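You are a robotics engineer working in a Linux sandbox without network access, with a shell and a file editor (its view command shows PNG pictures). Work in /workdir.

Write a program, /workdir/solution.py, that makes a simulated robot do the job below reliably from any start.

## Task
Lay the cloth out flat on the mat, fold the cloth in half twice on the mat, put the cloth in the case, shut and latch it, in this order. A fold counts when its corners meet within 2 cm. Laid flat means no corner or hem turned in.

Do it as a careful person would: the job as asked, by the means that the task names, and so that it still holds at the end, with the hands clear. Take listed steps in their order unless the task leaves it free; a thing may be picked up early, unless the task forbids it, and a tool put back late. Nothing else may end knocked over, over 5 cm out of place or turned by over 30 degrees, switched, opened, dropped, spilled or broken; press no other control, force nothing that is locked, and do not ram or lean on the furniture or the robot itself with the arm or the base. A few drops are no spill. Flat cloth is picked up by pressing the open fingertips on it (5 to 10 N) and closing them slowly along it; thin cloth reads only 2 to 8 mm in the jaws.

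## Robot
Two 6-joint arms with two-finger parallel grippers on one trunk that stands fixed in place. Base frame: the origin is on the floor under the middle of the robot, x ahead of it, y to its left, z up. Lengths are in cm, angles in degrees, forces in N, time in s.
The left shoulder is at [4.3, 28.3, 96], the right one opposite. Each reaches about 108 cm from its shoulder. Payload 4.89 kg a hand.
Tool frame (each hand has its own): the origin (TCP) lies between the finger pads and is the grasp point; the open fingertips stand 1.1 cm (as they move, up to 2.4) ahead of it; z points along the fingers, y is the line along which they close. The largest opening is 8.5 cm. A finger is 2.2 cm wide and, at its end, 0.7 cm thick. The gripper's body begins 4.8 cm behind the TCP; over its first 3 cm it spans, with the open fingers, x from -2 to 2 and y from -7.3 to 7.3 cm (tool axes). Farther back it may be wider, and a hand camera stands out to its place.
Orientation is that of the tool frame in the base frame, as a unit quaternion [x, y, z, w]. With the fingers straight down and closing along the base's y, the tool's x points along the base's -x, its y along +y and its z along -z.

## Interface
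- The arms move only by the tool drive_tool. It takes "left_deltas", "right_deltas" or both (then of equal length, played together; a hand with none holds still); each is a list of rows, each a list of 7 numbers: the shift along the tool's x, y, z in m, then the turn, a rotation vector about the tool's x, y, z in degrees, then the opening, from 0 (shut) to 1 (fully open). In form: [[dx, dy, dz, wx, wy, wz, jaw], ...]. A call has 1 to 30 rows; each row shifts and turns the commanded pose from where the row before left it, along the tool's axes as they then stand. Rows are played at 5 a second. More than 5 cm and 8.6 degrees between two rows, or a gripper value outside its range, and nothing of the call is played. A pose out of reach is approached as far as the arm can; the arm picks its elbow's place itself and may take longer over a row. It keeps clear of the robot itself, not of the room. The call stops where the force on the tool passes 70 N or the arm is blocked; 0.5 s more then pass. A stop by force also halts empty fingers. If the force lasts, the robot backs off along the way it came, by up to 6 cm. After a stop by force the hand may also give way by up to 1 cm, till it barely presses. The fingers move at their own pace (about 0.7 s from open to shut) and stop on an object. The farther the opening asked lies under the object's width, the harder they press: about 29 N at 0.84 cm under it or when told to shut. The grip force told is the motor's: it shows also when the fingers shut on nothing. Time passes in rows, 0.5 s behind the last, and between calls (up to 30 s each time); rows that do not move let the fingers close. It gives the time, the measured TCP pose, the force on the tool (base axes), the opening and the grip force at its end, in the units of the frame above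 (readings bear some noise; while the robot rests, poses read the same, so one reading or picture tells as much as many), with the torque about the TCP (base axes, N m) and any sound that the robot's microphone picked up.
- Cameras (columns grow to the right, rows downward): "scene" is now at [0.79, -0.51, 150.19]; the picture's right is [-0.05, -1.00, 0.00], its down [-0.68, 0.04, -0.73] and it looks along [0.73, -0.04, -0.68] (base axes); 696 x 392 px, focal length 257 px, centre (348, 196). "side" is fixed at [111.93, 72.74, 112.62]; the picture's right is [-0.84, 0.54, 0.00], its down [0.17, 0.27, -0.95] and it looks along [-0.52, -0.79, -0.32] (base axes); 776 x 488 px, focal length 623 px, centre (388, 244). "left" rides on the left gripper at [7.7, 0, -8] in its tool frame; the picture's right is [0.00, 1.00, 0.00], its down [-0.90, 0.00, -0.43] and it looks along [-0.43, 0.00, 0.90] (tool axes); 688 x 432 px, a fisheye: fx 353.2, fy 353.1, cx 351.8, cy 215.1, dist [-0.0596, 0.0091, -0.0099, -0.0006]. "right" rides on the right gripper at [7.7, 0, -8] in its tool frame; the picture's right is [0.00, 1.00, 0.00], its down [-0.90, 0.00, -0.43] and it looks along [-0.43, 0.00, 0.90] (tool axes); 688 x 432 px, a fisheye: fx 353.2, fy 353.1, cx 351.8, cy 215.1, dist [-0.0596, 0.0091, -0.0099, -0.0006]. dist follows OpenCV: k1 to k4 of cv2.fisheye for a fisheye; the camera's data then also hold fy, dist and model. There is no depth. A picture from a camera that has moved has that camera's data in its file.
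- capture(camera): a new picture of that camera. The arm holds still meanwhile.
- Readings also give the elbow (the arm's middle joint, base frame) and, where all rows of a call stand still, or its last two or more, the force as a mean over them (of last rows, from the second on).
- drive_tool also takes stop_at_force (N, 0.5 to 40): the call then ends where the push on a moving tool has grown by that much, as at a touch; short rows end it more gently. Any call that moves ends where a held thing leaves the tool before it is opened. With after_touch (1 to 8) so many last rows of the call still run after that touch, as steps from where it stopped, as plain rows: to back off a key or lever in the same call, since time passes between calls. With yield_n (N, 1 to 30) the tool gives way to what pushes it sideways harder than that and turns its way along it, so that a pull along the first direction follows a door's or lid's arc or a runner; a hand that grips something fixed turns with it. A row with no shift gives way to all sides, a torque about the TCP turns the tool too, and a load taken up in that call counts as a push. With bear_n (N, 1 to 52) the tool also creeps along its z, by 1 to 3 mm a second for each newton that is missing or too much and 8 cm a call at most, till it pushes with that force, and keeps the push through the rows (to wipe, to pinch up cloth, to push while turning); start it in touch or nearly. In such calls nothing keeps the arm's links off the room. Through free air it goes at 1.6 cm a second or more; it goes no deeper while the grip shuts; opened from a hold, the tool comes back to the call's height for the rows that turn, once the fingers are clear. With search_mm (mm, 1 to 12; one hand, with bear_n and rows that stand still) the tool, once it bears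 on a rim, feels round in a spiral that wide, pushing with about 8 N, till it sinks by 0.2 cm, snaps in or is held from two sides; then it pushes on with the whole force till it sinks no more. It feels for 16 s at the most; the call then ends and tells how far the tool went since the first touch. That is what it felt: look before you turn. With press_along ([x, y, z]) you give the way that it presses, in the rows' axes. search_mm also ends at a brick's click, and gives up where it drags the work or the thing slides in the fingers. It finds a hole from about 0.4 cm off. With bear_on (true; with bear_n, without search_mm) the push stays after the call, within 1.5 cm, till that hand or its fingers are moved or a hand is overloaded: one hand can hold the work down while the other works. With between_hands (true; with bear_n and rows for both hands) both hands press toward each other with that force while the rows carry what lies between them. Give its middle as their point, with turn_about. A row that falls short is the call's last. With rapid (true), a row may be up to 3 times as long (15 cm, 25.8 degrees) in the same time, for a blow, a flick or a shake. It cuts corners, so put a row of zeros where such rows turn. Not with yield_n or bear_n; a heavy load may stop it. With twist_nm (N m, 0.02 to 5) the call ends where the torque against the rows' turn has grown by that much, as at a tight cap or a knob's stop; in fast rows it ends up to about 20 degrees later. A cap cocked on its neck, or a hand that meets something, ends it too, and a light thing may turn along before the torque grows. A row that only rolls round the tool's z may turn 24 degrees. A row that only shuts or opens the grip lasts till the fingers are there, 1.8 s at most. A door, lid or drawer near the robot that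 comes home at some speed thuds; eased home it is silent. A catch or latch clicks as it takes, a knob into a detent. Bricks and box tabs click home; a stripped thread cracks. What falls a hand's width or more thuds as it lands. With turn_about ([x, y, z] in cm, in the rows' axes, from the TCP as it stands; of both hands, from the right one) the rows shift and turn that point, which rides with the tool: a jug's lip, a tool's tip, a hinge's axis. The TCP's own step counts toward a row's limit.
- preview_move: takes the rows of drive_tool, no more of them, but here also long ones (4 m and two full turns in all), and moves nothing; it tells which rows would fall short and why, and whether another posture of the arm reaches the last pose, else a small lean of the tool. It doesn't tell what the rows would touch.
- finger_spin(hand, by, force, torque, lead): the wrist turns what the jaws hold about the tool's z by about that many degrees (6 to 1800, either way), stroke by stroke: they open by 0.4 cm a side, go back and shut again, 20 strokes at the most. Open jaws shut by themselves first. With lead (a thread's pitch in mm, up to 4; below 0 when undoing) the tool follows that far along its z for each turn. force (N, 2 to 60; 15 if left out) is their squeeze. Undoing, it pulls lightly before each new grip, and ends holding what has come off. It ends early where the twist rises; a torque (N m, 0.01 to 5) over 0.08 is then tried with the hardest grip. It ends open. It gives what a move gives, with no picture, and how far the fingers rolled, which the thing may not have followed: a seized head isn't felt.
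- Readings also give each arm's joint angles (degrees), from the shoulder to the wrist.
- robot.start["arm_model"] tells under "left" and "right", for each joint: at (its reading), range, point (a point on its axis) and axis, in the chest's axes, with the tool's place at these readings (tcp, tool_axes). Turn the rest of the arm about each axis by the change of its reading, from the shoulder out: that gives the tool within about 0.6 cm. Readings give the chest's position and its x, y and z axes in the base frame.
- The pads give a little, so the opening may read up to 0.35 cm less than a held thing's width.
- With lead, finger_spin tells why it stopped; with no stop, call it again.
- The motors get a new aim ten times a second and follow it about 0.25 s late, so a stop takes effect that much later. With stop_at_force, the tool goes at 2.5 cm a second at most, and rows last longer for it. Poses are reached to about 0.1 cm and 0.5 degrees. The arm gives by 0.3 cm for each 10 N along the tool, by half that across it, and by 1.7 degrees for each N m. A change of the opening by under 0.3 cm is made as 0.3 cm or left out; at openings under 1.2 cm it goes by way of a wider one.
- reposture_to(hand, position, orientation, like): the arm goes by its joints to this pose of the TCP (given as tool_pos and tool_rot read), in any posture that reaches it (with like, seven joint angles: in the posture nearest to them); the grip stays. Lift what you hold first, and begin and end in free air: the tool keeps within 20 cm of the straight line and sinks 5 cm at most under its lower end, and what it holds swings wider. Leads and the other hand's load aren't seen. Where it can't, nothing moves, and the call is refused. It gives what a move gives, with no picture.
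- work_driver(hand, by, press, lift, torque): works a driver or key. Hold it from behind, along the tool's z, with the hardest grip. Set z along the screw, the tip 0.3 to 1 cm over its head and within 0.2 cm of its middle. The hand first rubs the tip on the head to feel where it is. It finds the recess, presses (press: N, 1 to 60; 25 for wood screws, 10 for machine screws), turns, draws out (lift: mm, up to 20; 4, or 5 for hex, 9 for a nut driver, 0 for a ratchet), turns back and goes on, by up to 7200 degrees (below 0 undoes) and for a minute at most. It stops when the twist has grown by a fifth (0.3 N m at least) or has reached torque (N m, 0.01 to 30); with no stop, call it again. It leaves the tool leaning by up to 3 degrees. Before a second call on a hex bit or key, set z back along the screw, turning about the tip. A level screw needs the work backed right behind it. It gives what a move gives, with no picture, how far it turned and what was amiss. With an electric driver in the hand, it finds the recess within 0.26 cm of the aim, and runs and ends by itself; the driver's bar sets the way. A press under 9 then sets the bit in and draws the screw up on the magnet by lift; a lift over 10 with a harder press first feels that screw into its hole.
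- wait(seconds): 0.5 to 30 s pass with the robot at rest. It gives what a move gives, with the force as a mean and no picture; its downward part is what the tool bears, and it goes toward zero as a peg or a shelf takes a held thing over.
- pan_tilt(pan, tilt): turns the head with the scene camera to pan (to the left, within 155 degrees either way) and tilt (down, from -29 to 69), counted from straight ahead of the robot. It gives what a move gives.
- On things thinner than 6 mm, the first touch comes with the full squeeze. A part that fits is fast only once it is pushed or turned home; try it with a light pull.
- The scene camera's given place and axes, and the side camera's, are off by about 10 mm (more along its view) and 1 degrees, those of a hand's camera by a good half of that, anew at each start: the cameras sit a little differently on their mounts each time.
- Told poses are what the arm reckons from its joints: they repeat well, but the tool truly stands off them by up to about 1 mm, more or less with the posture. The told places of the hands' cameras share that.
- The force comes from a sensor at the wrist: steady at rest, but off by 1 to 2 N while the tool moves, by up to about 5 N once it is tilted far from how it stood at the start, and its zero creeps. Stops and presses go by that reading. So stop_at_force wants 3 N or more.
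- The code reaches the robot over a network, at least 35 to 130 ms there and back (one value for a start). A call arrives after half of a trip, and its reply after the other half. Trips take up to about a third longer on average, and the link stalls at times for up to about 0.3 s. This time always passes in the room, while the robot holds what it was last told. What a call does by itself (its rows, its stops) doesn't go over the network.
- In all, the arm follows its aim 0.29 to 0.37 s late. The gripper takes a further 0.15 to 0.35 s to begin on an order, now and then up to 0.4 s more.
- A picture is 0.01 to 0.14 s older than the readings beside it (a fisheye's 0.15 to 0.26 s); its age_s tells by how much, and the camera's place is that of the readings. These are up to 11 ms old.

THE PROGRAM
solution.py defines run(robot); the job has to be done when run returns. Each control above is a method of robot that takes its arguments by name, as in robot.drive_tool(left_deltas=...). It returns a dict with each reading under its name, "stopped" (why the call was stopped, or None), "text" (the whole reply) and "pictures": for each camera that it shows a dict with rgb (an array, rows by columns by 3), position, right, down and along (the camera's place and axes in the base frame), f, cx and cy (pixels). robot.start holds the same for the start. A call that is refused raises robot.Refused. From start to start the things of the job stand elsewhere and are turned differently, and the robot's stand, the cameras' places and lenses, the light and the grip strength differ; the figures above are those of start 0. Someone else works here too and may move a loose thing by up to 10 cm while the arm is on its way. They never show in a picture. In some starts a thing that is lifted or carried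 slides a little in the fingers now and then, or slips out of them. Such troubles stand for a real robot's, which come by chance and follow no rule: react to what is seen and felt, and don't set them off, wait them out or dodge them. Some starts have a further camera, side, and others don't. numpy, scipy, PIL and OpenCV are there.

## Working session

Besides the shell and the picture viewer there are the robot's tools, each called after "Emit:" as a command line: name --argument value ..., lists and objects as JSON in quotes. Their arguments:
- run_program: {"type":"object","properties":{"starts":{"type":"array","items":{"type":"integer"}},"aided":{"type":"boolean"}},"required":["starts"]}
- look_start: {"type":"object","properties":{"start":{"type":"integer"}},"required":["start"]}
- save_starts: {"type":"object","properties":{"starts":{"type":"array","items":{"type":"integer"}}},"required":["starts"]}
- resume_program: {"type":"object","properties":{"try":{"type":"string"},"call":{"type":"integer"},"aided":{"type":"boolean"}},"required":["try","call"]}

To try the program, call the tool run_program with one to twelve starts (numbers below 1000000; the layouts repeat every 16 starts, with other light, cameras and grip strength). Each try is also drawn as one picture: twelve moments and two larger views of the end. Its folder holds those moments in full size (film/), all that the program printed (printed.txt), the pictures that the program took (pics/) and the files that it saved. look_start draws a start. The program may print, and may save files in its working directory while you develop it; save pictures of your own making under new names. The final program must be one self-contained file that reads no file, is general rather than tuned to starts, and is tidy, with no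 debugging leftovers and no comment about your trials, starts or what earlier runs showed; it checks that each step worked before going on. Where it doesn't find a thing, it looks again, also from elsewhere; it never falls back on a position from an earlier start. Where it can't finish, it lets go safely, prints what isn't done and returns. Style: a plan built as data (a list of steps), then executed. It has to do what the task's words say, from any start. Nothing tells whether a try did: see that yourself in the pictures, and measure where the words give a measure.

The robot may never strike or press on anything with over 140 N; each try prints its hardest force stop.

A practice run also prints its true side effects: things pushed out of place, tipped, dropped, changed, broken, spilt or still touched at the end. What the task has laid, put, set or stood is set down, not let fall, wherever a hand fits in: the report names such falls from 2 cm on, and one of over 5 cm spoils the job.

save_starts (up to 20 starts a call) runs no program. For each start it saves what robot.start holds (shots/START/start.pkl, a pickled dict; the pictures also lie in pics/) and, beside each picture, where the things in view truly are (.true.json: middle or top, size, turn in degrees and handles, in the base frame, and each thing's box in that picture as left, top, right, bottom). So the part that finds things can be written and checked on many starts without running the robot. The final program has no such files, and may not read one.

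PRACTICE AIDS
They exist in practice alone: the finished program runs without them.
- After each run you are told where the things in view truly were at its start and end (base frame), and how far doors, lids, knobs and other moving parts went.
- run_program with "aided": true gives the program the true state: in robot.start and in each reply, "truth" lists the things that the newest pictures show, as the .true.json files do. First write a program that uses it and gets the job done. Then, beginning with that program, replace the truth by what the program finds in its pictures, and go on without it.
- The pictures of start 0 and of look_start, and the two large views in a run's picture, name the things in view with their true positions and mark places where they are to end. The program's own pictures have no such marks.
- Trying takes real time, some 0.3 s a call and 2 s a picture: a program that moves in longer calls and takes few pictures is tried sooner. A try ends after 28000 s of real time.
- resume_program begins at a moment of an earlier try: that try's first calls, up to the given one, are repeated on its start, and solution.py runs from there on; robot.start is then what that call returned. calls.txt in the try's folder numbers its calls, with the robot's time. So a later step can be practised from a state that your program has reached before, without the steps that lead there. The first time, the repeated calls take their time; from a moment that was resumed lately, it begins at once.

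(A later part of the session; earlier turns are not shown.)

```bash
cd /workdir/dev; wc -l p*.py; cat p8_fold.py
```

```text
  187 p1_geometry.py
  102 p2_motion.py
  360 p3_vision.py
  132 p4_survey.py
  163 p5_shape.py
  269 p6_grips.py
  168 p7_spread.py
  233 p8_fold.py
  233 p9_case.py
 1847 total
# ---------------------------------------------------------------- folding and stowing

CREASE_INSET = 2.0             # from the cloth's side to the finger that pinches its middle line
PINCH_HELD = 1.85              # how much of each half a pinch takes into the jaws
END_INSETS = {"left": 1.6, "right": 2.4}    # from the strip's crease and hems to the fingers that take its end
END_HELD = 2.6                 # how far behind the strip's free end those fingers lay the other one
END_ASIDE = 1.5                # and how far from its hems the right ones do
STRIP_LINE = 8.0               # the y in the base frame at which the strip is handed over the table's edge
STACK_HELD = 2.7               # how much of the folded cloth is in the jaws on its way to the case
TOW_LENGTH = 11.0              # from the towed corner to the point about which the folded cloth swings
TOW_ANGLE = 50.0               # how far off its diagonal it is pulled while it is to turn
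TOW_BEYOND = 2.6               # how far over the table's edge the towing fingers go


def fold_over(job):
    """Hang the cloth by the edge that is held, trail half of it onto the mat, and lay that edge on the free one."""
    mat, span, hem, y = job.mat, hand_span(job), near_line(job), middle_line(job) - 4
    far = hem + job.side - 1.5
    hang_abreast(job, (hem + 3, y, job.side + 1, 0), span)
    carry(job, abreast(job, [(hem - 4, y, job.side + 0.5, -15)], span), 10)
    DBG.photo(job); DBG.cloth("hanging"); DBG.log("hand z", job.hands.pose("left")[2])  #DBG
    carry(job, abreast(job, [(hem - 3, y, job.side - 1.5, -20), (hem + 9, y, job.side - 6, -20), (far - 5, y, 8, 0),
                             (far, y, 5, 0)], span), 10)
    carry(job, abreast(job, [(hem + 19, y, 8.5, 0), (hem + 13, y, 9.5, 8)], span), 9)

    views = job.eyes.look(*HANDS)
    lower = Shape(job, views, Grid(mat.place(hem, y), (14, 44), 0.1))
    ends = lower.quad()[[0, 3]]
    DBG.cloth("half laid"); DBG.log("ends", ends.ravel(), [job.hands.pose(h)[:3] for h in HANDS]); DBG.top("hemboth", lower.grid, mat.z + 0.2, views, ends)  #DBG
    if abs(distance(*ends) - job.side / 2) > 2.2:
        raise Trouble("the free edge does not lie straight")
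    along = unit(ends[0] - ends[1])
    inward = -across(along)
    middle = ends[1] + (END_ASIDE + span / 2) * along + END_HELD * inward
    carry(job, {hand: [hem_pose(job, hand, middle + SIDE[hand] * span / 2 * along + back * inward, height, lean, span, inward)
                       for back, height, lean in ((5, 6.5, 38), (1.2, 3.5, 48), (0, 1.5, 50))] for hand in HANDS}, 7)
    DBG.cloth("over"); DBG.log("hands", [job.hands.pose(h)[:3] for h in HANDS])  #DBG
    slip_off(job, -inward, *HANDS)
    DBG.photo(job); DBG.cloth("laid")  #DBG
    job.shape = look_at_cloth(job, middle + (job.side / 4 - END_HELD) * inward)


def halves(job, view_shape, point, ahead, length):
    """How far the cloth reaches from a point toward the near and the far hem, each about so far away."""
    return np.array([way @ (view_shape.edge_near(point + length * way, -way) - point) for way in (-ahead, ahead)])


def pinch_middle(job, shape):
    """Pinch the flat cloth at both ends of its middle line, so that both halves are equally long."""
    corners = shape.corners()
    ends = {"left": corners[:2].mean(axis=0), "right": corners[2:].mean(axis=0)}
    along = unit(ends["left"] - ends["right"])
    ahead = -across(along)

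    def grips_at(points):
        return {hand: Grip(job, hand, point, ahead, facing=90) for hand, point in points.items()}

    points = {hand: end - SIDE[hand] * CREASE_INSET * along for hand, end in ends.items()}
    for hand, close in look_closely(job, grips_at(points), 36).items():
        outward = SIDE[hand] * along
        point = close.edge_near(ends[hand], -outward) - CREASE_INSET * outward
        near, far = halves(job, close, point, ahead, job.side / 2)
        DBG.log("  halves", hand, round(near, 2), round(far, 2), point - points[hand]); DBG.top("middle", close.grid, job.mat.z, close.views, [point])  #DBG
        points[hand] = point + ((far - near) / 2 + 0.1) * ahead    # the near half will lie outside the bend
    grips = grips_at(points)
    close_grips(job, grips)
    DBG.cloth("pinched")  #DBG
    unequal = []
    for hand, view in zip(HANDS, job.eyes.look(*HANDS)):
        point = job.hands.pose(hand)[:2]
        close = Shape(job, [view], Grid(point, 36, 0.1))
        DBG.top("pinched", close.grid, job.mat.z, close.views, [point])  #DBG
        try: DBG.log("  halves after", hand, point, [halves(job, close, point + k * along, ahead, job.side / 2 - 2.3) for k in (-3 * SIDE[hand], 0)])  #DBG
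        except Trouble as t: DBG.log(t)  #DBG
        unequal.append(np.ptp(halves(job, close, point - 3 * SIDE[hand] * along, ahead, job.side / 2 - 2.3)))
    if min(map(job.hands.thickness, HANDS)) < 0.175 or max(unequal) > 0.85 + 0.04 * job.setbacks:
        put_back(job, grips)
        raise Trouble("the fingers did not take the cloth by its very middle")


def by_crease(job, *stations):
    """Routes for both hands on the crease, through stations (x, y, height, turn) over the mat."""
    span = hand_span(job)
    routes = {hand: [] for hand in HANDS}
    for x, y, height, turn in stations:
        line = heading(job.mat.yaw + 90 + turn)
        steps = {hand: pose(job.mat.place(x, y) + SIDE[hand] * span / 2 * line, job.mat.z + height, job.mat.yaw + 90 + turn)
                 for hand in HANDS}
        leans = [job.hands.arm[hand].within_reach(step, line) - step for hand, step in steps.items()]
        for hand in HANDS:
            routes[hand].append(steps[hand] + sum(leans))    # leaning alike keeps the wrists apart
    return routes


def fold_first(job):
    """Lift the cloth by its middle line, so that it hangs in half, and trail it onto the mat."""
    shape = current_shape(job)
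    pinch_middle(job, shape)
    (x, y), hem, drop = job.mat.local(shape.middle), near_line(job), job.side / 2 - PINCH_HELD
    line = middle_line(job) / 3
    carry(job, by_crease(job, (x, y, drop + 2, 0)), 8)
    DBG.cloth("lifted"); DBG.photo(job)  #DBG
    carry(job, by_crease(job, (hem - 5, line, drop + 1.5, 0)), 10)
    DBG.cloth("before comb"); DBG.photo(job)  #DBG
    carry(job, by_crease(job, (hem - 4.5, line, drop - 0.1, 0), (hem + 2, line, drop - 1.3, 0), (hem + 8, line, drop - 5, 0),
                         (hem + 13, line, 3, 0), (hem + 16, line, 0.8, 0)), 7)
    job.hands.wait(1.5)
    DBG.cloth("fold 1"); DBG.photo(job)  #DBG
    turn_strip(job)


def turn_strip(job):
    """Lift the strip by its crease, turn it end on with the better smoothed half below, and draw that end over the edge."""
    hands, drop = job.hands, job.side / 2 - PINCH_HELD
    x, y = job.mat.local((hands.pose("left") + hands.pose("right"))[:2] / 2)
    inner, outer = job.brink + 0.7 + job.side / 2, job.brink - OVERHANG + 0.2 + job.side / 2
    line = STRIP_LINE - job.mat.centre[1] + job.side / 4 - PINCH_HELD
    lifted, hanging = np.array([x - 2, y, drop + 2, 0]), np.array([inner, line - drop - 8, drop + 1.5, -90])
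    carry(job, by_crease(job, (x, y, 5, 0), lifted), 8)
    DBG.cloth("lifted"); DBG.photo(job)  #DBG
    carry(job, by_crease(job, *np.linspace(lifted, hanging, 7)[1:]), 10)
    DBG.cloth("turned"); DBG.photo(job)  #DBG
    carry(job, by_crease(job, (inner, line - drop - 3, drop - 1.3, -90), (inner, line - 7, 3, -90), (inner, line - 4, 0.8, -90)), 7)
    DBG.cloth("down"); DBG.photo(job)  #DBG
    carry(job, by_crease(job, (outer, line, 0.8, -90)), 5)
    DBG.cloth("drawn")  #DBG
    hands.go(by_crease(job, (outer, line + 1.2, 1.0, -90)), 3, dict.fromkeys(HANDS, 3.0))
    hands.go(by_crease(job, (outer, line + 4, 1.6, -90), (outer, line + 4.5, 8, -90)), 6)
    DBG.cloth("released"); DBG.photo(job)  #DBG
    job.rise(*HANDS)


def fold_second(job):
    """Fold the strip's near end onto the far one."""
    places = {hand: STRIP_LINE - job.mat.centre[1] + SIDE[hand] * (job.side / 4 - END_INSETS[hand]) for hand in HANDS}
    job.rest("left")
    job.travel({hand: at_height(route[0], job.mat.z + 12) for hand, route in at_brink(job, places, (7, 2, 5)).items()})
    places, _ = view_overhang(job, places, END_INSETS)
    places["left"] = max(places["left"], places["right"] + 9.3)
    if not any(grip_overhang(job, places, 0.175) for _ in range(2)):
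        raise Trouble("the fingers did not get hold of both layers")
    fold_over(job)
    DBG.store("folded", job, job.shape.views)  #DBG
    if corner_spread(job, job.shape, 3) > 1.9 or job.mat.overhang(job.shape.contour).max() > 0:
        raise Trouble("the corners do not meet on the mat")


def tow_to_brink(job, shape):
    """Tow the folded cloth round by its closed corner, till its first crease juts over the table's edge.

    It follows the hand like a trailer, and no layer shifts.  Give the y of that crease's middle.
    """
    hands, mat = job.hands, job.mat
    corners = shape.corners()
    inward = unit(corners[3] - corners[1])

    def straddle(corner):
        return {"right": Grip(job, "right", corner + 1.5 * inward, across(inward), 6.2, facing=45)}

    close = look_closely(job, straddle(corners[1]))["right"]
    if close.gaps(corners[1:2])[0] > 1.8 or close.tip_near(corners[1], 3.0) is None:
        raise Trouble("the cloth is no longer where it was")
    grips = straddle(corners[1])
    if not close_grips(job, grips):
        put_back(job, grips)
        raise Trouble("the fingers did not get hold of the corner")
    point, route = grips["right"].point, []
    yaws, turn = np.linspace(grips["right"].yaw, mat.yaw + 140, 9, retstep=True)
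    for yaw in yaws[1:]:
        point = point + heading(yaw - turn / 2 + TOW_ANGLE) * np.radians(turn) * TOW_LENGTH / heading(TOW_ANGLE)[1]
        route.append(pose(point, mat.z + 0.6, yaw))
    x, y = mat.local(point)
    beyond = x - job.brink + TOW_BEYOND
    route.append(pose(mat.place(x - beyond, y + beyond), mat.z + 0.6, mat.yaw + 136))
    carry(job, {"right": route}, 6)
    hands.play({"right": [hands.pose("right")] * 4}, {"right": [1.5, 3, 4.5, 6]})
    hands.go({"right": shifted(hands.pose("right"), z=9)})
    DBG.cloth("towed"); DBG.photo(job)  #DBG
    return y + beyond + 1.1 - job.side / 4


def take_stack(job, y):
    """Take all layers of the folded cloth by the crease that juts over the table's edge, and let it hang."""
    places = {"right": y}
    job.hands.go({"right": at_height(at_brink(job, places, (7, 2, 5))["right"][0], job.mat.z + 10)})
    places, _ = view_overhang(job, places, {"right": job.side / 4})
    if not any(grip_overhang(job, places) for _ in range(2)):
        raise Trouble("the fingers did not get hold of the folded cloth")
    ahead = heading(job.mat.yaw)
    carry(job, {"right": [pose(job.mat.place(job.brink + x, places["right"]), job.mat.z + height, job.mat.yaw + 90, lean * ahead)
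                          for x, height, lean in ((2, 6, 42), (7, 11, 15), (10, 16, 0))]}, 8)
    DBG.cloth("hanging"); DBG.photo(job)  #DBG


def lay_in_case(job):
    """Trail the hanging cloth over the far wall into the case, and wipe the held edge down."""
    hands = job.hands

    def inside(back, height, lean=0.0):
        tail = heading(job.case.yaw - 90)
        return pose(job.case.centre + back * tail, job.case.z + 0.4 + height, wrap(job.case.yaw - 180), lean * tail)

    start = STACK_HELD + 0.6 - job.side / 4
    carry(job, {"right": [at_height(hands.pose("right"), job.safe_z - 6), at_height(inside(12, 0), job.safe_z - 6)]})
    if not case_is_in_place(job):
        find_case(job)
        carry(job, {"right": [at_height(inside(12, 0), job.safe_z)]})
    carry(job, {"right": [inside(12, 14.5, 5), inside(start + 6.5, 8.5, 15)]}, 7)
    DBG.photo(job); DBG.cloth("over the wall")  #DBG
    carry(job, {"right": [inside(start + 2, 5, 18), inside(start, 1.3, 14)]}, 6)
    DBG.photo(job); DBG.cloth("set down")  #DBG
    hands.go({"right": inside(start - 0.5, 1.5, 9)}, 3, {"right": 1.6})
    hands.go({"right": [inside(start - 1.5, 1.8, 0), inside(start - 1.5, 9)]}, 5)
    DBG.photo(job)  #DBG


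def stow_cloth(job):
    """Put the folded cloth in the case."""
    shape = current_shape(job)
    job.rest("left")
    find_case(job)
    take_stack(job, tow_to_brink(job, shape))
    lay_in_case(job)
    case, views = job.case, []
    for turn in (180, 90):
        job.travel({"right": job.view_pose(case.centre, 30, wrap(case.yaw - turn))}, {"right": FULL_OPENING})
        views += job.eyes.look("right")
    shape = Shape(job, views, Grid(case.centre, 30, 0.12), case.z + 0.6)
    DBG.cloth("stowed"); DBG.store("stowed", job, views); DBG.top("stowed", shape.grid, case.z + .6, shape.views, [], [case.box_corners()[[0, 2, 6, 4]]])  #DBG
    if shape.area < 0.15 * job.side ** 2 or outside_hull(shape.contour, case.box_corners()[:, :2]).max() > 0.5:
        raise Trouble("the cloth does not lie in the case")
    if corner_spread(job, shape, 1) > 2.5:
        raise Trouble("the cloth has come unfolded in the case")
```

```bash
cd /workdir/dev; cat p1_geometry.py p2_motion.py p4_survey.py
```

```text
"""Spread a cloth on the mat, fold it twice, put it in the case, shut and latch the case.

Lengths are in cm and angles in degrees, in the robot's base frame.  A hand's pose is the
vector (x, y, z, yaw, lean_x, lean_y): the place of the shut fingertips, the way from the
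hand camera to the fingers (they close across it), and how far the fingers lean from straight down.
"""
from dataclasses import dataclass, replace

import cv2
import numpy as np
from scipy.optimize import least_squares
from scipy.spatial.transform import Rotation

HANDS = ("left", "right")
SIDE = {"left": 1, "right": -1}
OTHER = {"left": "right", "right": "left"}
FULL_OPENING = 8.5
TIP = 2.5                      # shut fingertips ahead of the TCP
ROW_TIME = 0.2
TABLE_GUESS = 74.0             # only for the first look; the height is then felt


class Trouble(Exception):
    """A step did not come out as it should, and has to be tried again."""


# ---------------------------------------------------------------- geometry

def unit(vector):
    vector = np.asarray(vector, float)
    return vector / max(np.linalg.norm(vector), 1e-9)


def heading(angle):
    return np.array([np.cos(np.radians(angle)), np.sin(np.radians(angle))])


def bearing(vector):
    return float(np.degrees(np.arctan2(vector[1], vector[0])))


def wrap(angle, period=360.0):
    return (angle + period / 2) % period - period / 2


def across(vector):
    """The vector turned a quarter turn to the left."""
    return np.array([-vector[1], vector[0]])


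def distance(a, b):
    return float(np.linalg.norm(np.asarray(a) - np.asarray(b)))


def pose(xy, z, yaw=0.0, lean=(0.0, 0.0)):
    return np.array([xy[0], xy[1], z, yaw, lean[0], lean[1]], float)


def shifted(hand_pose, x=0.0, y=0.0, z=0.0):
    return hand_pose + np.array([x, y, z, 0, 0, 0])


def at_height(hand_pose, z):
    return shifted(hand_pose, z=z - hand_pose[2])


def tip_retreat(opening):
    """How far the open fingertips stand behind the shut ones."""
    return 1.4 * (opening / FULL_OPENING) ** 2.3


def lean_matrix(lean):
    return Rotation.from_rotvec([lean[1], -lean[0], 0], degrees=True).as_matrix()


def tool_frame(hand_pose):
    """TCP and tool axes of a pose."""
    c, s = heading(hand_pose[3])
    axes = lean_matrix(hand_pose[4:]) @ np.array([[-c, -s, 0], [-s, c, 0], [0, 0, -1]])
    return hand_pose[:3] - TIP * axes[:, 2], axes


def pose_of(tcp, axes):
    along = axes[:, 2]
    lean = unit(along[:2]) * np.degrees(np.arccos(np.clip(-along[2], -1, 1)))
    upright = lean_matrix(lean).T @ axes
    tip = tcp + TIP * along
    return pose(tip, tip[2], bearing(-upright[:, 0]), lean)


def edge_pose(tip, inward, along, lean, slant=0.0, opening=0.0, roll=0.0):
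    """Jaws round a free edge with the lower fingertip at a point; they lean inward and slant along the edge."""
    c, s = heading(lean)
    down, up, along = np.append(s * inward, -c), np.append(c * inward, s), np.append(along, 0)
    c, s = heading(slant)
    z, x = c * down + s * along, s * down - c * along
    c, s = heading(roll)
    up, x = c * up + s * x, c * x - s * up
    return pose_of(tip + opening / 2 * up + (tip_retreat(opening) - TIP) * z, np.column_stack([x, np.cross(z, x), z]))


def segment_distances(points, a, b):
    share = np.clip((points - a) @ (b - a) / max((b - a) @ (b - a), 1e-9), 0, 1)
    return np.linalg.norm(points - a - share[:, None] * (b - a), axis=1)


def outside_hull(points, corners):
    """How far each point lies outside the corners' convex hull (negative inside)."""
    hull = corners[cv2.convexHull(corners.astype(np.float32), returnPoints=False)[:, 0]]
    edges = np.roll(hull, -1, axis=0) - hull
    normals = np.column_stack([edges[:, 1], -edges[:, 0]])
    normals /= np.maximum(np.linalg.norm(normals, axis=1, keepdims=True), 1e-9)
    return (points @ normals.T - (hull * normals).sum(axis=1)).max(axis=1)


class Arm:
    """Reach and bulk of one arm, worked out from the robot's own model."""

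    def __init__(self, hand, start):
        model = start["arm_model"][hand]
        point, axis = np.array(model["point"]), np.array(model["axis"])
        self.side = SIDE[hand]
        self.base = point[0] + start["chest position"]
        self.upper = np.linalg.norm(np.cross(point[3] - point[1], axis[1]))
        self.fore = np.linalg.norm(np.cross(point[4] - point[3], axis[1]))
        self.offset = abs((point[5] - point[0]) @ axis[1])
        self.wrist = abs((point[6] - point[5]) @ axis[5])
        self.tool = abs((model["tcp"] - point[5]) @ axis[6])

    def joints(self, hand_pose):
        """The arm's heading, and the crossing points of its last three axes."""
        tcp, axes = tool_frame(hand_pose)
        last = tcp - self.tool * axes[:, 2]
        out = (last - self.base)[:2]
        turn = bearing(out) + self.side * np.degrees(np.arcsin(self.offset / np.linalg.norm(out)))
        lateral = np.append(across(heading(turn)), 0)
        middle = last - self.wrist * unit(np.cross(axes[:, 2], lateral))
        return turn, middle + self.side * self.offset * lateral, middle, last

    def slack(self, hand_pose):
        """How much farther the arm could stretch."""
        return self.upper + self.fore - distance(self.joints(hand_pose)[1], self.base)

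    def can_roll(self, hand_pose):
        return abs(hand_pose[3] - self.joints(hand_pose)[0]) < 160 and abs(hand_pose[3]) < 176

    def can_follow(self, route):
        return all(self.slack(step) > 2.0 and self.can_roll(step) for step in route)

    def within_reach(self, hand_pose, way=None):
        """The pose, leant just enough to be reached: outward, or along the given way."""
        outward = unit(hand_pose[:2] - self.base[:2])
        way = outward if way is None else way * np.sign(way @ outward or 1)
        leant = hand_pose.copy()
        for _ in range(55):
            if self.slack(leant) > 2.0:
                break
            leant[4:] += way
        return leant

    def drawn_in(self, hand_pose):
        """The pose, moved toward the shoulder just enough to be reached as it is."""
        step = unit(self.base[:2] - hand_pose[:2])
        while self.slack(hand_pose) <= 2.0:
            hand_pose = shifted(hand_pose, *step)
        return hand_pose

    def clearance(self, hand_pose, points):
        """Least gap between the points and the arm, from the elbow to the gripper's body."""
        _, first, middle, last = self.joints(hand_pose)
        tcp, axes = tool_frame(hand_pose)
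        span = min(distance(first, self.base), self.upper + self.fore - 0.01)
        line = unit(first - self.base)
        part = (span ** 2 + self.upper ** 2 - self.fore ** 2) / (2 * span)
        upward = unit(np.array([0, 0, 1]) - line[2] * line)
        elbow = self.base + part * line + np.sqrt(self.upper ** 2 - part ** 2) * upward
        capsules = [
            (elbow, first, 4.5),
            (first + 2.5 * unit(first - middle), middle, 4.3),
            (middle + 2.5 * unit(middle - last), last, 4.3),
            (last - 2.5 * axes[:, 2], tcp - 12 * axes[:, 2], 4.3),
            (tcp + axes @ (0, -4, -7.5), tcp + axes @ (0, 4, -7.5), 2.8),
            (tcp + axes @ (4, 0, -12), tcp + axes @ (8.5, 0, -9.5), 2.8),
        ]
        return min(segment_distances(points, a, b).min() - radius for a, b, radius in capsules)


# ---------------------------------------------------------------- motion

class Hands:
    """Both hands: their latest readings and their moves."""

    def __init__(self, robot):
        self.robot = robot
        self.reading = robot.start
        self.arm = {hand: Arm(hand, robot.start) for hand in HANDS}
        self.opening = {hand: min(self.width(hand), FULL_OPENING) for hand in HANDS}
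        self.empty = dict.fromkeys(HANDS, 0.0)     # what the jaws read when shut on nothing

    def frame(self, hand):
        return (np.array(self.reading[hand + "_tool_pos"], float),
                Rotation.from_quat(self.reading[hand + "_tool_rot"]).as_matrix())

    def pose(self, hand):
        return pose_of(*self.frame(hand))

    def width(self, hand):
        return self.reading[hand + "_width"]

    def force(self, hand):
        return np.array(self.reading.get(hand + "_mean force", self.reading[hand + "_ft_force"]))

    def thickness(self, hand):
        return self.width(hand) - self.empty[hand]

    def holds(self, hand):
        return self.opening[hand] == 0 and self.thickness(hand) > 0.055

    def busy(self):
        return [hand for hand in HANDS if self.holds(hand)]

    def heard(self, sound):
        return any(line.startswith("heard") and sound in line for line in self.reading["text"].splitlines())

    def wait(self, seconds=0.5):
        self.reading = self.robot.wait(seconds=seconds)

    def play(self, tracks, openings=None, **options):
        """Drive the hands through equally long lists of poses; tell why that stopped, if it did."""
        rows = {}
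        for hand, track in tracks.items():
            widths = np.broadcast_to((openings or self.opening).get(hand, self.opening[hand]), len(track))
            tcp, axes = self.frame(hand)
            rows[hand] = []
            for step, width in zip(track, widths):
                new_tcp, new_axes = tool_frame(step)
                turn = Rotation.from_matrix(axes.T @ new_axes).as_rotvec(degrees=True)
                row = [*(axes.T @ (new_tcp - tcp) / 100), *turn, width / FULL_OPENING]
                rows[hand].append([float(value) for value in row])
                tcp, axes = new_tcp, new_axes
            self.opening[hand] = float(widths[-1])
        for first in range(0, len(track), 30):
            deltas = {hand + "_deltas": part[first:first + 30] for hand, part in rows.items()}
            self.reading = self.robot.drive_tool(**deltas, **options)
            DBG.drive(self, options)  #DBG
            if self.reading["stopped"]:
                return self.reading["stopped"]
        return None

    def trace(self, routes, speed=18.0, openings=None, **options):
        """Move smoothly from where the hands are through their routes (as many poses each)."""
        knots = {hand: np.array([self.pose(hand), *route]) for hand, route in routes.items()}
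        legs = 1e-3
        for route in knots.values():
            steps = np.diff(route, axis=0)
            turn = np.abs(steps[:, 3]) + np.linalg.norm(steps[:, 4:], axis=1)
            legs = np.maximum(legs, np.maximum(np.linalg.norm(steps[:, :3], axis=1) / speed, turn / 36))
        times = np.concatenate([[0], np.cumsum(legs)])
        count = int(np.ceil(times[-1] / ROW_TIME))
        pace = np.array([0.35, 0.7] + [1] * (count - 2) + [0.7, 0.35] if count > 2 else [1] * count)
        moments = np.cumsum(pace) / pace.sum() * times[-1]
        tracks = {hand: np.column_stack([np.interp(moments, times, column) for column in route.T])
                  for hand, route in knots.items()}
        return self.play(tracks, openings, **options)

    def go(self, routes, speed=18.0, openings=None):
        """Move through free air, leaning where the reach needs it, and make sure of arriving."""
        routes = {hand: [self.arm[hand].within_reach(step) for step in np.atleast_2d(route)]
                  for hand, route in routes.items()}
        for _ in range(2):
            stopped = self.trace(routes, speed, openings)
            if stopped and "left the tool" in stopped and not any(map(self.holds, routes)):
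                continue
            routes = {hand: route[-1:] for hand, route in routes.items()}
            short = max(distance(self.pose(hand)[:3], route[0][:3]) for hand, route in routes.items())
            if stopped or not 0.8 < short < 4:
                break
        if stopped or short > 1.5:
            raise Trouble(f"a hand did not get through ({stopped or 'fell short'})")

    def set_opening(self, openings):
        self.play({hand: [self.pose(hand)] for hand in openings}, openings)

    def touch(self, targets, force=4.0, speed=2.5):
        """Creep toward the targets until something is felt; tell whether it was."""
        routes = {hand: [target] for hand, target in targets.items()}
        return self.trace(routes, speed, stop_at_force=force) is not None


# ---------------------------------------------------------------- the job

class Job:
    """The robot and what it knows of the table."""

    def __init__(self, robot):
        self.robot = robot
        self.hands = Hands(robot)
        self.eyes = Eyes(robot, self.hands)
        self.mat = None
        self.brink = None      # the table's near edge, as an x in the mat's axes
        self.case = None
        self.home = None       # where the case belongs
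        self.side = 27.0       # the cloth's side, measured anew once it lies flat
        self.shape = None      # the cloth as last seen, as long as it has not been touched
        self.setbacks = 0
        self.retries = 0       # setbacks since a step last succeeded

    @property
    def safe_z(self):
        """A height at which the fingertips pass over the open lid."""
        return (self.mat.z if self.mat else TABLE_GUESS) + 29

    def raised(self, hand_pose):
        """The upright pose at the safe height over a lower one."""
        return hand_pose if hand_pose[2] >= self.safe_z else pose(hand_pose, self.safe_z, hand_pose[3])

    def rise(self, *hands):
        z = self.safe_z
        low = {hand: self.raised(self.hands.pose(hand)) for hand in hands if self.hands.pose(hand)[2] < z - 0.5}
        if low:
            self.hands.go(low)

    def travel(self, goals, openings=None):
        """Bring hands to their goals by way of the safe height."""
        routes = {hand: [self.raised(self.hands.pose(hand)), self.raised(goal), goal] for hand, goal in goals.items()}
        self.hands.go(routes, openings=openings)

    def rest_pose(self, hand):
        return pose((50, 47 * SIDE[hand]), self.safe_z + 6)

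    def rest(self, *hands):
        away = [hand for hand in hands if distance(self.hands.pose(hand), self.rest_pose(hand)) > 2]
        if away:
            self.travel({hand: self.rest_pose(hand) for hand in away})

    def view_pose(self, point, height, yaw=0.0, lean=0.0):
        """A pose from which a point on the table shows in the part of the picture free of fingers."""
        back = (height + 10) * np.tan(np.radians(13 + lean)) - 7.7
        return pose(point - back * heading(yaw), self.mat.z + height, yaw, lean * heading(yaw))


def head_views(job):
    """Pictures of the head camera, each in another direction."""
    for pan, tilt in ((0, 42), (-20, 45), (20, 45), (0, 55)):
        job.robot.pan_tilt(pan=pan, tilt=tilt)
        yield job.eyes.look("scene")[0]


def survey_mat(job):
    """Find the mat, feel its height and calibrate the hand cameras on it."""
    hands = job.hands
    job.rest(*HANDS)
    hands.set_opening(dict.fromkeys(HANDS, 0))
    hands.wait(1)
    hands.empty = {hand: hands.width(hand) for hand in HANDS}
    hands.set_opening(dict.fromkeys(HANDS, FULL_OPENING))
    job.mat = next(filter(None, map(spot_mat, head_views(job))), None)
    if job.mat is None:
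        raise Trouble("the mat is nowhere to be seen")
    views = []
    for hand in HANDS:
        for height, yaw, lean in ((40, 0, 0), (33, -75, 12), (30, 45, -5), (29, -25, 25)):
            job.travel({hand: job.view_pose(job.mat.centre, height, yaw * SIDE[hand], lean)})
            views += job.eyes.look(hand)
        job.rest(hand)

    grid = Grid(job.mat.centre, 24, 0.5)
    bare = views[0].from_above(grid, job.mat.z) == MAT
    room = np.minimum(cv2.distanceTransform(bare.astype(np.uint8), cv2.DIST_L2, 3) * grid.cell, 6)
    room -= 0.1 * np.linalg.norm(grid.points - job.mat.place(-10, 8), axis=2)
    spot = grid.place(np.unravel_index(np.argmax(room), room.shape))
    job.travel({"left": pose(spot, job.mat.z + 3)}, {"left": 1.5})
    if not hands.touch({"left": shifted(hands.pose("left"), z=-7)}):
        raise Trouble("the mat was not felt")
    job.mat.z = hands.pose("left")[2]
    job.travel({"left": job.rest_pose("left")}, {"left": FULL_OPENING})
    job.mat, errors = calibrate(views, job.mat)
    job.eyes.error.update(errors)


def survey_brink(job):
    """Find the table's near edge, over which a hem can be taken by its faces."""
    near = job.mat.place(-job.mat.size[0] / 2, 0)
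    job.travel({hand: job.view_pose(near + (0, 13 * SIDE[hand]), 30) for hand in HANDS},
               dict.fromkeys(HANDS, FULL_OPENING))
    job.brink = find_brink(job.eyes.look(*HANDS), job.mat)


def find_case(job, free_lid=False):
    """Look at the case from two sides with the right hand's camera; search anew if it has gone."""
    def look_near(point):
        views = []
        for sideways, yaw in ((9, -25), (-7, 20)):
            job.travel({"right": job.view_pose(point + (0, sideways), 44, yaw, 4)},
                       None if "right" in job.hands.busy() else {"right": FULL_OPENING})
            views += job.eyes.look("right")
        return views

    def places():
        if job.case:
            yield job.case.centre
        job.rest(*(hand for hand in HANDS if hand not in job.hands.busy()))
        for view in head_views(job):
            yield spot_case(view, job.mat.z)

    for point in places():
        if point is None:
            continue
        views = look_near(point)
        case, share = fit_case(views, [job.case], free_lid) if job.case else (None, 0)
        if share < 0.7:
            lids = (LID_OPEN, 50, 0) if free_lid else (LID_OPEN,)
            guesses = [Case(point, yaw, job.mat.z - 0.1, lid) for yaw in range(0, 360, 45) for lid in lids]
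            case, share = fit_case(views, guesses, free_lid)
        DBG.log("case", case, round(share, 2), "TRUE", DBG.truth.get("case"), DBG.truth.get("case lid", {}).get("now"))  #DBG
        if share > 0.6:
            job.case = case
            return views
    raise Trouble("the case is nowhere to be seen")
```

```bash
cd /workdir/dev; cat p6_grips.py p7_spread.py
```

```text
# ---------------------------------------------------------------- taking hold of the cloth

PINCH_WIDTH = 4.3              # the jaws' opening at the start of a pinch
FIRM_HOLD = 0.14               # the least that the jaws read on a pinch that will hold
HEM_INSET = 2.2                # from a corner to the middle of the finger that takes its hem
OVERHANG = 2.55                # how far a hem is drawn over the table's edge
BRINK_GAP = 0.5                # how far the fingertips stay off that edge


class Grip:
    """A pinch of the lying cloth: the fingertips press on it and meet at a point, closing along a way."""

    def __init__(self, job, hand, point, way, width=PINCH_WIDTH, facing=None):
        self.point, self.width, self.z = point, width, job.mat.z
        arm = job.hands.arm[hand]
        facing = -60 * SIDE[hand] if facing is None else facing
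        options = []
        for yaw in wrap(bearing(way) + np.array([90, -90])):
            leant = arm.within_reach(pose(point, self.z - tip_retreat(width), yaw), heading(yaw))
            if np.linalg.norm(leant[4:]) < 35 and arm.can_roll(leant):
                options.append((abs(yaw - facing), yaw, leant[4:]))
        _, self.yaw, self.lean = min(options, key=lambda option: option[0], default=(None, None, None))

    def stance(self, opening):
        """The hand's pose while the jaws are so far open."""
        return pose(self.point, self.z - tip_retreat(opening), self.yaw, self.lean)


def look_closely(job, grips, size=20):
    """Bring the hands over their grips; give the silhouette that each one sees there."""
    above = {hand: shifted(grip.stance(grip.width), z=10) for hand, grip in grips.items()}
    openings = dict.fromkeys(grips, 7.0)
    if all(distance(job.hands.pose(hand)[:2], above[hand][:2]) < 6 for hand in grips):
        job.hands.go(above, openings=openings)
    else:
        job.travel(above, openings)
    views = dict(zip(grips, job.eyes.look(*grips)))
    return {hand: Shape(job, [views[hand]], Grid(grips[hand].point, size, 0.1)) for hand in grips}


def close_grips(job, grips):
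    """Press the fingertips down and close them slowly; tell whether all hands hold the cloth."""
    hands = job.hands
    first = {hand: grip.stance(grip.width) for hand, grip in grips.items()}
    hands.go({hand: [shifted(step, z=3.5), shifted(step, z=0.7)] for hand, step in first.items()},
             openings={hand: grip.width for hand, grip in grips.items()})
    press = {"bear_n": 10, "bear_on": True}
    hands.play({hand: [hands.pose(hand)] * 8 for hand in grips}, **press)
    DBG.log("  landed", [(np.round(hands.pose(k)[2] - first[k][2], 2), hands.reading[k + "_ft_torque"]) for k in grips])  #DBG
    shares = np.maximum(np.linspace(0.9, -0.3, 13), 0)
    tracks = {}
    for hand, grip in grips.items():
        sunk = hands.pose(hand)[2] - first[hand][2]
        sway = 0.06 * heading(grip.yaw)    # a row that stood still would wait for the jaws
        tracks[hand] = [shifted(grip.stance(share * grip.width), *(row % 2 * sway), z=sunk)
                        for row, share in enumerate(shares)]
    hands.play(tracks, {hand: shares * grip.width for hand, grip in grips.items()}, **press)
    hands.trace({hand: [shifted(hands.pose(hand), z=1.5)] for hand in grips}, 6)
    DBG.log("GRIP", [(k, 0, g.width, np.round(g.point, 1), hands.width(k), hands.holds(k)) for k, g in grips.items()])  #DBG
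    return all(hands.thickness(hand) > 0.1 for hand in grips)


def put_back(job, grips):
    """Undo grips: open the fingers the way they closed, and lift them off."""
    shares = np.linspace(0, 1, 7)
    for hand, grip in grips.items():
        job.hands.go({hand: shifted(grip.stance(0), z=0.4)}, 8)
        job.hands.play({hand: [shifted(grip.stance(share * grip.width), z=0.3) for share in shares]},
                       {hand: shares * grip.width}, bear_n=8)
        job.hands.go({hand: shifted(job.hands.pose(hand), z=5)})


def pinch_at(job, hand, tip, inward, turn=0):
    """A pinch at a tip, across it or (turned by 45 degrees) along one of its sides; None if out of reach."""
    point = tip + 3.3 * heading(bearing(inward) - 0.42 * turn)
    grips = (Grip(job, hand, point, heading(bearing(inward) + 90 + turn + twist))
             for twist in (0, 25, -25, 50, -50))
    return next((grip for grip in grips if grip.yaw is not None), None)


def take_tip(job, hand, shape, tip, thickest=0.3):
    """Pinch up a jutting tip; try another way after a miss, a slight hold or one that is too thick."""
    hands = job.hands
    inward = shape.inward(tip)
    for turn, limit in zip((45, 0, -45, 45), (thickest, thickest, np.inf, np.inf)):
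        grip = pinch_at(job, hand, tip, inward, turn)
        if grip:
            close = look_closely(job, {hand: grip})[hand]
            DBG.top("close", close.grid, job.mat.z, close.views, [tip] + close.tips(), [])  #DBG
            seen = close.tip_near(tip, 3.0)
            tip = close.edge_near(tip, inward) if seen is None else seen
            grip = pinch_at(job, hand, tip, inward, turn)
        if not grip:
            raise Trouble(f"the cloth is out of the {hand} hand's reach")
        DBG.log("TURN", turn)  #DBG
        close_grips(job, {hand: grip})
        if FIRM_HOLD < hands.thickness(hand) < limit:
            return
        put_back(job, {hand: grip})
    raise Trouble("the fingers did not get hold of the cloth")


def slide_cloth(job, starts, goals):
    """Press both hands' shut fingers on the cloth, slide it over the table and lift them off."""
    hands, mat = job.hands, job.mat

    def stances(points, height):
        line = points["left"] - points["right"]
        return {hand: hem_pose(job, hand, point, height, 0, np.linalg.norm(line) + 4, -across(unit(line)))
                for hand, point in points.items()}

    job.travel(stances(starts, 4), dict.fromkeys(HANDS, 0))
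    hands.go(stances(starts, 0.4), 10)
    hands.play({hand: [hands.pose(hand)] * 9 for hand in HANDS}, bear_n=7, bear_on=True)
    hands.trace({hand: [at_height(step, hands.pose(hand)[2])] for hand, step in stances(goals, 0).items()},
                6, bear_n=7, bear_on=True)
    hands.go({hand: shifted(hands.pose(hand), z=5) for hand in HANDS})


def hem_pose(job, hand, point, height, lean, span, inward=None, opening=0.0):
    """One of two hands on a hem; the closer they are, the more they slant apart."""
    inward = heading(job.mat.yaw) if inward is None else inward
    return edge_pose(np.append(point, job.mat.z + height), inward, -SIDE[hand] * across(inward), lean,
                     np.interp(span, (9, 21), (16, 0)), opening)


def at_brink(job, places, *stations):
    """Routes of the hands before the table's edge, each at its y, through stations (gap, height, opening)."""
    span = np.ptp(list(places.values())) or np.inf
    return {hand: [hem_pose(job, hand, job.mat.place(job.brink - gap, y), height, 65, span, opening=opening)
                   for gap, height, opening in stations] for hand, y in places.items()}


def view_overhang(job, places, insets):
    """Look at a hem that droops over the table's edge; give the y and the overhang so far in from each end."""
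    mat, ahead = job.mat, heading(job.mat.yaw)
    job.hands.go({hand: [at_height(job.hands.pose(hand), mat.z + 6), *route]
                  for hand, route in at_brink(job, places, (7, 2, 5)).items()}, 14, dict.fromkeys(places, 5.0))
    seen, overhangs = {}, {}
    for hand, view in zip(places, job.eyes.look(*places)):
        point, outward, inset = mat.place(job.brink, places[hand]), SIDE[hand] * across(ahead), insets[hand]
        close = Shape(job, [view], DrapedGrid(job, point, (16, 12 + 2 * inset), 0.1), mat.z - 0.1)
        DBG.top("brink", close.grid, mat.z - 0.1, [view], [point])  #DBG
        hem = close.edge_near(point - 2 * ahead, ahead)
        end = close.edge_near(hem + 1.3 * ahead + inset * outward, -outward)
        x, seen[hand] = mat.local(close.edge_near(end - inset * outward - 1.3 * ahead, ahead))
        overhangs[hand] = job.brink - x
    DBG.cloth("at brink"); DBG.log("places", *[np.round(list(d.values()), 2) for d in (places, seen, overhangs)], "brink", mat.place(job.brink, 0))  #DBG
    return seen, overhangs


def grip_overhang(job, places, least=0.1):
    """Brush the drooping hem up with the lower fingers and take it by its faces; tell whether that worked."""
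    hands = job.hands
    wide = dict.fromkeys(places, 6.8)
    hands.go(at_brink(job, places, (4, -4.0, 6.8), (0.35, -4.0, 6.8)), 12, wide)
    hands.go(at_brink(job, places, (0.35, -2.4, 6.8), (1.1, -0.8, 6.8), (BRINK_GAP, -0.2, 6.8)), 4)
    DBG.photo(job, list(places)[-1]); DBG.cloth("brushed")  #DBG
    openings = 6.8 * np.maximum(np.linspace(1, -0.25, 9), 0)
    hands.play(at_brink(job, places, *[(BRINK_GAP, 0.1, opening) for opening in openings[:-1]]),
               dict.fromkeys(places, openings[1:]))
    DBG.log("FACE", [round(hands.thickness(h), 2) for h in places], [hands.pose(h)[:3] for h in places]); DBG.cloth("face")  #DBG
    if all(least < hands.thickness(hand) < 0.55 for hand in places):
        hands.go(at_brink(job, places, (0, 2.5, 0)), 8)
        return True
    hands.go(at_brink(job, places, (BRINK_GAP, -0.6, 6.8), (2, -2.5, 6.8), (6, -2.5, 6.8)), 6, wide)
    return False


def take_hem(job, shape, ends, inset=HEM_INSET):
    """Slide the cloth till a hem droops over the table's edge, and take it by its faces, which leaves no crease."""
    mat, along = job.mat, unit(ends[0] - ends[1])
    inward = -across(along)
    starts = {hand: shape.edge_near(end - SIDE[hand] * inset * along, inward) + (OVERHANG + 1.1) * inward
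              for hand, end in zip(HANDS, ends)}
    places = {hand: middle_line(job) + SIDE[hand] * (distance(*starts.values()) + 0.3) / 2 for hand in HANDS}
    slide_cloth(job, starts, {hand: mat.place(job.brink + 0.9, y) for hand, y in places.items()})
    for attempt in range(5):
        places, overhangs = view_overhang(job, places, dict.fromkeys(HANDS, inset))
        lacks = {hand: 0.75 * (OVERHANG - overhang) for hand, overhang in overhangs.items()}
        if max(map(abs, lacks.values())) < 0.36 + 0.1 * attempt:
            if grip_overhang(job, places):
                return
            inset += 0.6
        else:
            slide_cloth(job, *({hand: mat.place(job.brink + 1.2 + max(way * lacks[hand], 0), y)
                                for hand, y in places.items()} for way in (1, -1)))
    raise Trouble("the fingers did not get hold of the hem")


def carry(job, routes, speed=15.0):
    """Move the cloth, and make sure that it is still held."""
    job.hands.go(routes, speed)
    if not all(map(job.hands.holds, routes)):
        raise Trouble("the cloth slipped out of the fingers")


def let_go(job, *hands):
    job.hands.set_opening(dict.fromkeys(hands, 3.0))
    job.hands.go({hand: shifted(job.hands.pose(hand), z=7) for hand in hands}, 10)


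def slip_off(job, way, *hands):
    """Open the leaning hands a little and draw them off the laid edge, along a way."""
    job.hands.set_opening(dict.fromkeys(hands, 1.6))
    now = {hand: job.hands.pose(hand) for hand in hands}
    job.hands.go({hand: [shifted(step, *(4 * way), z=0.5), shifted(step, *(5 * way), z=5)]
                  for hand, step in now.items()}, 7)


def iron(job, edges, length):
    """Pin the cloth behind each edge with one fingertip, and stroke the edge flat with the other."""
    hands = job.hands
    starts = {}
    for hand, (edge, inward) in edges.items():
        yaw = wrap(bearing(inward) + 90 + 30 * SIDE[hand], 180) - 30 * SIDE[hand]
        starts[hand] = hands.arm[hand].within_reach(pose(edge + length * inward, job.mat.z, yaw), heading(yaw))
    job.travel({hand: shifted(start, z=4) for hand, start in starts.items()}, dict.fromkeys(edges, 0))
    hands.go({hand: shifted(start, z=0.7) for hand, start in starts.items()}, 10)
    hands.play({hand: [hands.pose(hand)] * 6 for hand in edges}, bear_n=7)
    openings = np.minimum(np.arange(1, 9) / 7, 1) * (length - 0.3)
    hands.play({hand: [shifted(hands.pose(hand), *(-opening / 2 * inward), z=-tip_retreat(opening))
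                       for opening in openings] for hand, (_, inward) in edges.items()},
               dict.fromkeys(edges, openings), bear_n=7)
    hands.go({hand: shifted(hands.pose(hand), z=5) for hand in edges})


def abreast(job, stations, span):
    """Routes for both hands side by side, through stations (x, y, height, lean) over the mat."""
    return {hand: [job.hands.arm[hand].within_reach(
        hem_pose(job, hand, job.mat.place(x, y + SIDE[hand] * span / 2), height, lean, span), heading(job.mat.yaw))
        for x, y, height, lean in stations] for hand in HANDS}


def hang_abreast(job, station, span):
    """Lift the cloth by both hands and swing them side by side to a station."""
    now = {hand: job.hands.pose(hand) for hand in HANDS}
    goal = {hand: route[0] for hand, route in abreast(job, [station], span).items()}
    line = (now["left"] - now["right"])[:2]
    routes = {hand: [] for hand in HANDS}
    for share in np.linspace(0, 1, 6)[1:]:
        steps = {hand: now[hand] + share * (goal[hand] - now[hand]) for hand in HANDS}
        middle = (steps["left"] + steps["right"])[:2] / 2
        half = heading(bearing(line) + share * wrap(job.mat.yaw + 90 - bearing(line))) / 2
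        half *= (1 - share) * np.linalg.norm(line) + share * span
        for hand, step in steps.items():
            z = now[hand][2] + min(2 * share, 1) * (goal[hand][2] - now[hand][2])
            routes[hand].append(pose(middle + SIDE[hand] * half, z, step[3], step[4:]))
    carry(job, routes, 14)


def pull_taut(job, longest):
    """Move the hands apart till the cloth between them is taut; give their span."""
    hands = job.hands
    pull = np.append(across(heading(job.mat.yaw)), np.zeros(4)) * (longest - hand_span(job)) / 2
    hands.touch({hand: hands.pose(hand) + SIDE[hand] * pull for hand in HANDS}, 3.0, 1.3)
    DBG.log("STRETCHED", round(hand_span(job), 1), hands.width("left"), hands.width("right")); DBG.photo(job)  #DBG
    return hand_span(job) - 0.4


def middle_line(job):
    """The y in the mat's axes about which both hands reach well."""
    return float(np.clip(-job.mat.centre[1], -4, 12))


def hand_span(job):
    return distance(job.hands.pose("left")[:2], job.hands.pose("right")[:2])


# ---------------------------------------------------------------- laying the cloth out

MARGIN = 2.0                   # from the mat's near edge to the laid cloth


def near_line(job):
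    return MARGIN - job.mat.size[0] / 2


def trail_out(job):
    """Hang the cloth from the left hand and trail it toward the left; give its shape and far tip."""
    hands, mat = job.hands, job.mat
    start, end = mat.place(-7, middle_line(job) - 13), mat.place(-7, middle_line(job) + 29)
    carry(job, {"left": [at_height(hands.pose("left"), mat.z + 28), pose(start, mat.z + 37, -90)]}, 18)
    hands.wait()
    carry(job, {"left": [pose(start + (0, 4), mat.z + 31, -90), pose(end - (0, 12), mat.z + 4, -90),
                         pose(end, mat.z + 1.5, -90)]}, 13)
    shape = look_at_cloth(job, end - (0, 27), ["right"])
    return shape, shape.contour[np.argmax(np.linalg.norm(shape.contour - end, axis=1))]


def lay_away(job, longest, drop):
    """Hang the cloth taut between both hands and trail it onto the table, away from the robot."""
    start, end, y = near_line(job) - 4.5, near_line(job) + drop, middle_line(job)
    hang_abreast(job, (start, y, drop + 2, 0), min(hand_span(job), longest - 6))
    span = pull_taut(job, longest)
    carry(job, abreast(job, [(start + 3, y, drop - 4, 0), (end - 7, y, 4, 0), (end, y, 1.5, 0)], span), 10)


def lay_toward(job):
    """Hang the cloth by the hem that is held and trail it onto the mat, toward the robot."""
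    hem, side, y = near_line(job), job.side, middle_line(job) / 8
    hang_abreast(job, (hem + side + 5, y, side + 0.5, 20), hand_span(job))
    span = pull_taut(job, max(side - 2, hand_span(job) + 0.5))
    carry(job, abreast(job, [(hem + side, y, side - 6, 25), (hem + 10, y, 4.5, 42), (hem + 2, y, 1.3, 48)], span), 9)
    slip_off(job, -heading(job.mat.yaw), *HANDS)


def lay_on_mat(job):
    """Lift the cloth clear, however it is held, trail it onto the mat and let go."""
    hands, held = job.hands, job.hands.busy()
    now = {hand: hands.pose(hand) for hand in held}
    shift = job.mat.place(-8, middle_line(job)) - np.mean([step[:2] for step in now.values()], axis=0)
    hands.go({hand: [at_height(step, job.safe_z + 4), *(
        pose(step[:2] + shift + (ahead, 0), job.mat.z + height, step[3], step[4:] / 2)
        for ahead, height in ((0, 33), (3, 22), (12, 4)))] for hand, step in now.items()})
    let_go(job, *held)
    job.rise(*held)


def fetch(job, shape):
    """Bring back a cloth that lies far to the right or in the case, by a spot that is clear of the walls."""
    walls = np.abs(outside_hull(shape.points, job.case.box_corners()[:, :2]))
    depths = cv2.distanceTransform(shape.mask.astype(np.uint8), cv2.DIST_L2, 3)[shape.mask] * shape.grid.cell
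    point = shape.points[np.argmax(np.minimum(walls - 3, depths))]
    grip = Grip(job, "right", point, heading(job.case.yaw + 90), facing=wrap(job.case.yaw - 180))
    if grip.yaw is None:
        raise Trouble("the cloth is out of reach")
    job.rest("left")
    job.travel({"right": shifted(grip.stance(grip.width), z=10)}, {"right": grip.width})
    if not close_grips(job, {"right": grip}):
        raise Trouble("the fingers did not get hold of the cloth")
    lay_on_mat(job)


def first_tip(job, shape):
    """A tip that the left hand can pinch; after a setback, another one."""
    tips = [tip for tip in shape.tips()
            if job.mat.local(tip)[0] > job.brink + 2 and pinch_at(job, "left", tip, shape.inward(tip))]
    if tips:
        return tips[job.setbacks % min(len(tips), 3)]
    return shape.contour[np.argmin(np.linalg.norm(shape.contour - job.hands.arm["left"].base[:2], axis=1))]


def open_up(job, shape):
    """From a heap to a cloth that lies open, with a free hem toward the robot.

    Trailed from any point, the cloth's far tip is a corner; trailed from that, the opposite one.
    Held at these two and trailed again, it is a triangle whose apex is a neighbour of both.
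    """
    hands = job.hands
    tip = first_tip(job, shape)
    for enough in (0.87, 0.85, 0.75):
        job.rest("right")
        take_tip(job, "left", shape, tip)
        shape, tip = trail_out(job)
        DBG.log("LENGTH", round(distance(tip, hands.pose("left")[:2]), 1))  #DBG
        if distance(tip, hands.pose("left")[:2]) > enough * job.side:
            break
        let_go(job, "left")
    else:
        raise Trouble("no corner of the cloth came free")
    take_tip(job, "right", shape, tip)
    lay_away(job, 1.3 * job.side, 0.82 * job.side)
    let_go(job, "left")
    held = hands.pose("right")[:2]
    shape = look_at_cloth(job, held + (-10, 17), ["left"])
    apex = shape.contour[np.argmin(shape.contour[:, 0])]
    if shape.area < 0.75 * job.side ** 2 and distance(apex, held) > 0.62 * job.side:
        carry(job, {"right": pose(held, job.mat.z + 1.5, hands.pose("right")[3], (0, 22))})    # room for the other wrist
        take_tip(job, "left", shape, apex, thickest=0.275)
        lay_away(job, job.side - 2, job.side - 2)
        let_go(job, "left")
    let_go(job, "right")


def near_hem(job, shape):
    """The left and right ends of a long, straight stretch of outline that faces the robot, or None."""
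    left, right = shape.corners()[[0, 3]]
    along, offsets = unit(left - right) * np.sign(left[1] - right[1]), shape.contour - right
    ways = offsets[np.abs(offsets @ across(along)) < 1.8] @ along
    if not len(ways) or not 0.75 * job.side < np.ptp(ways) < job.side + 3:
        return None
    ends = right + np.outer([ways.max(), ways.min()], along)
    DBG.log("hem?", ends.ravel(), round(distance(*ends), 1), "bulge", round(shape.gaps(np.linspace(*ends, 20)).max(), 1))  #DBG
    on_table = job.mat.local(ends)[:, 0].min() > job.brink + 0.3
    return ends if on_table and shape.gaps(np.linspace(*ends, 20)).max() < 2.5 else None


def blunt_corners(job, shape):
    """Corners of an open cloth that are turned in a little: each one's place, way inward and depth."""
    corners = shape.corners()
    sides = side_lengths(corners)
    whole = np.abs(sides - job.side) < 1.8
    square = whole[3] and np.abs(outside_hull(shape.contour, corners)).mean() < 0.5
    return [(corner, unit(corners[index - 2] - corner), gap)
            for index, (corner, gap) in enumerate(zip(corners, shape.gaps(corners)))
            if BLUNT < gap < 3 and square and (whole.all() or index in (0, 3))]


def spread_cloth(job):
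    """Lay the cloth out flat on the mat."""
    shape = current_shape(job)
    done = []
    while not lies_flat(job, shape, leniency=1 + 0.1 * max(len(done) - 5, 0)):
        if len(done) > 14:
            raise Trouble("the cloth would not lie flat")
        layings = [deed for deed in done if deed != "ironed"]
        openness = shape.area / job.side ** 2
        hem = near_hem(job, shape) if openness > (0.56 if "opened" in layings[-2:] or not done else 0.75) else None
        blunt = blunt_corners(job, shape) if openness > 0.9 else []
        tucked = done[-1:] == ["ironed"] and any(inward[0] > 0 for _, inward, _ in blunt)
        DBG.log("CHOOSE", done, round(openness, 2), hem is not None, len(blunt))  #DBG
        if distance(shape.middle, job.case.centre) < 20 or shape.middle[1] < -32:
            fetch(job, shape)
            done.append("fetched")
        elif hem is None or (job.retries > 1 and not done):
            open_up(job, shape)
            done.append("opened")
        elif blunt and done[-1:] != ["ironed"]:
            for corner, inward, gap in blunt:
                hand = "left" if inward[1] < 0 else "right"
                job.rest(OTHER[hand])
                iron(job, {hand: (corner, inward)}, min(2 * gap + 2.5, 7))
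            done.append("ironed")
        elif distance(*hem) > job.side - 2 and layings[-2:] != ["toward", "toward"] and not tucked:
            take_hem(job, shape, hem)
            lay_toward(job)
            done.append("toward")
        else:
            take_hem(job, shape, hem, HEM_INSET if distance(*hem) > job.side - 2 else min(4.0, (distance(*hem) - 16) / 2))
            lay_away(job, job.side - 2, job.side - 2)
            let_go(job, *HANDS)
            done.append("away")
        shape = look_at_cloth(job, job.mat.place(-3, middle_line(job) / 2))
    job.side, job.shape = side_lengths(shape.corners()).mean(), shape
```

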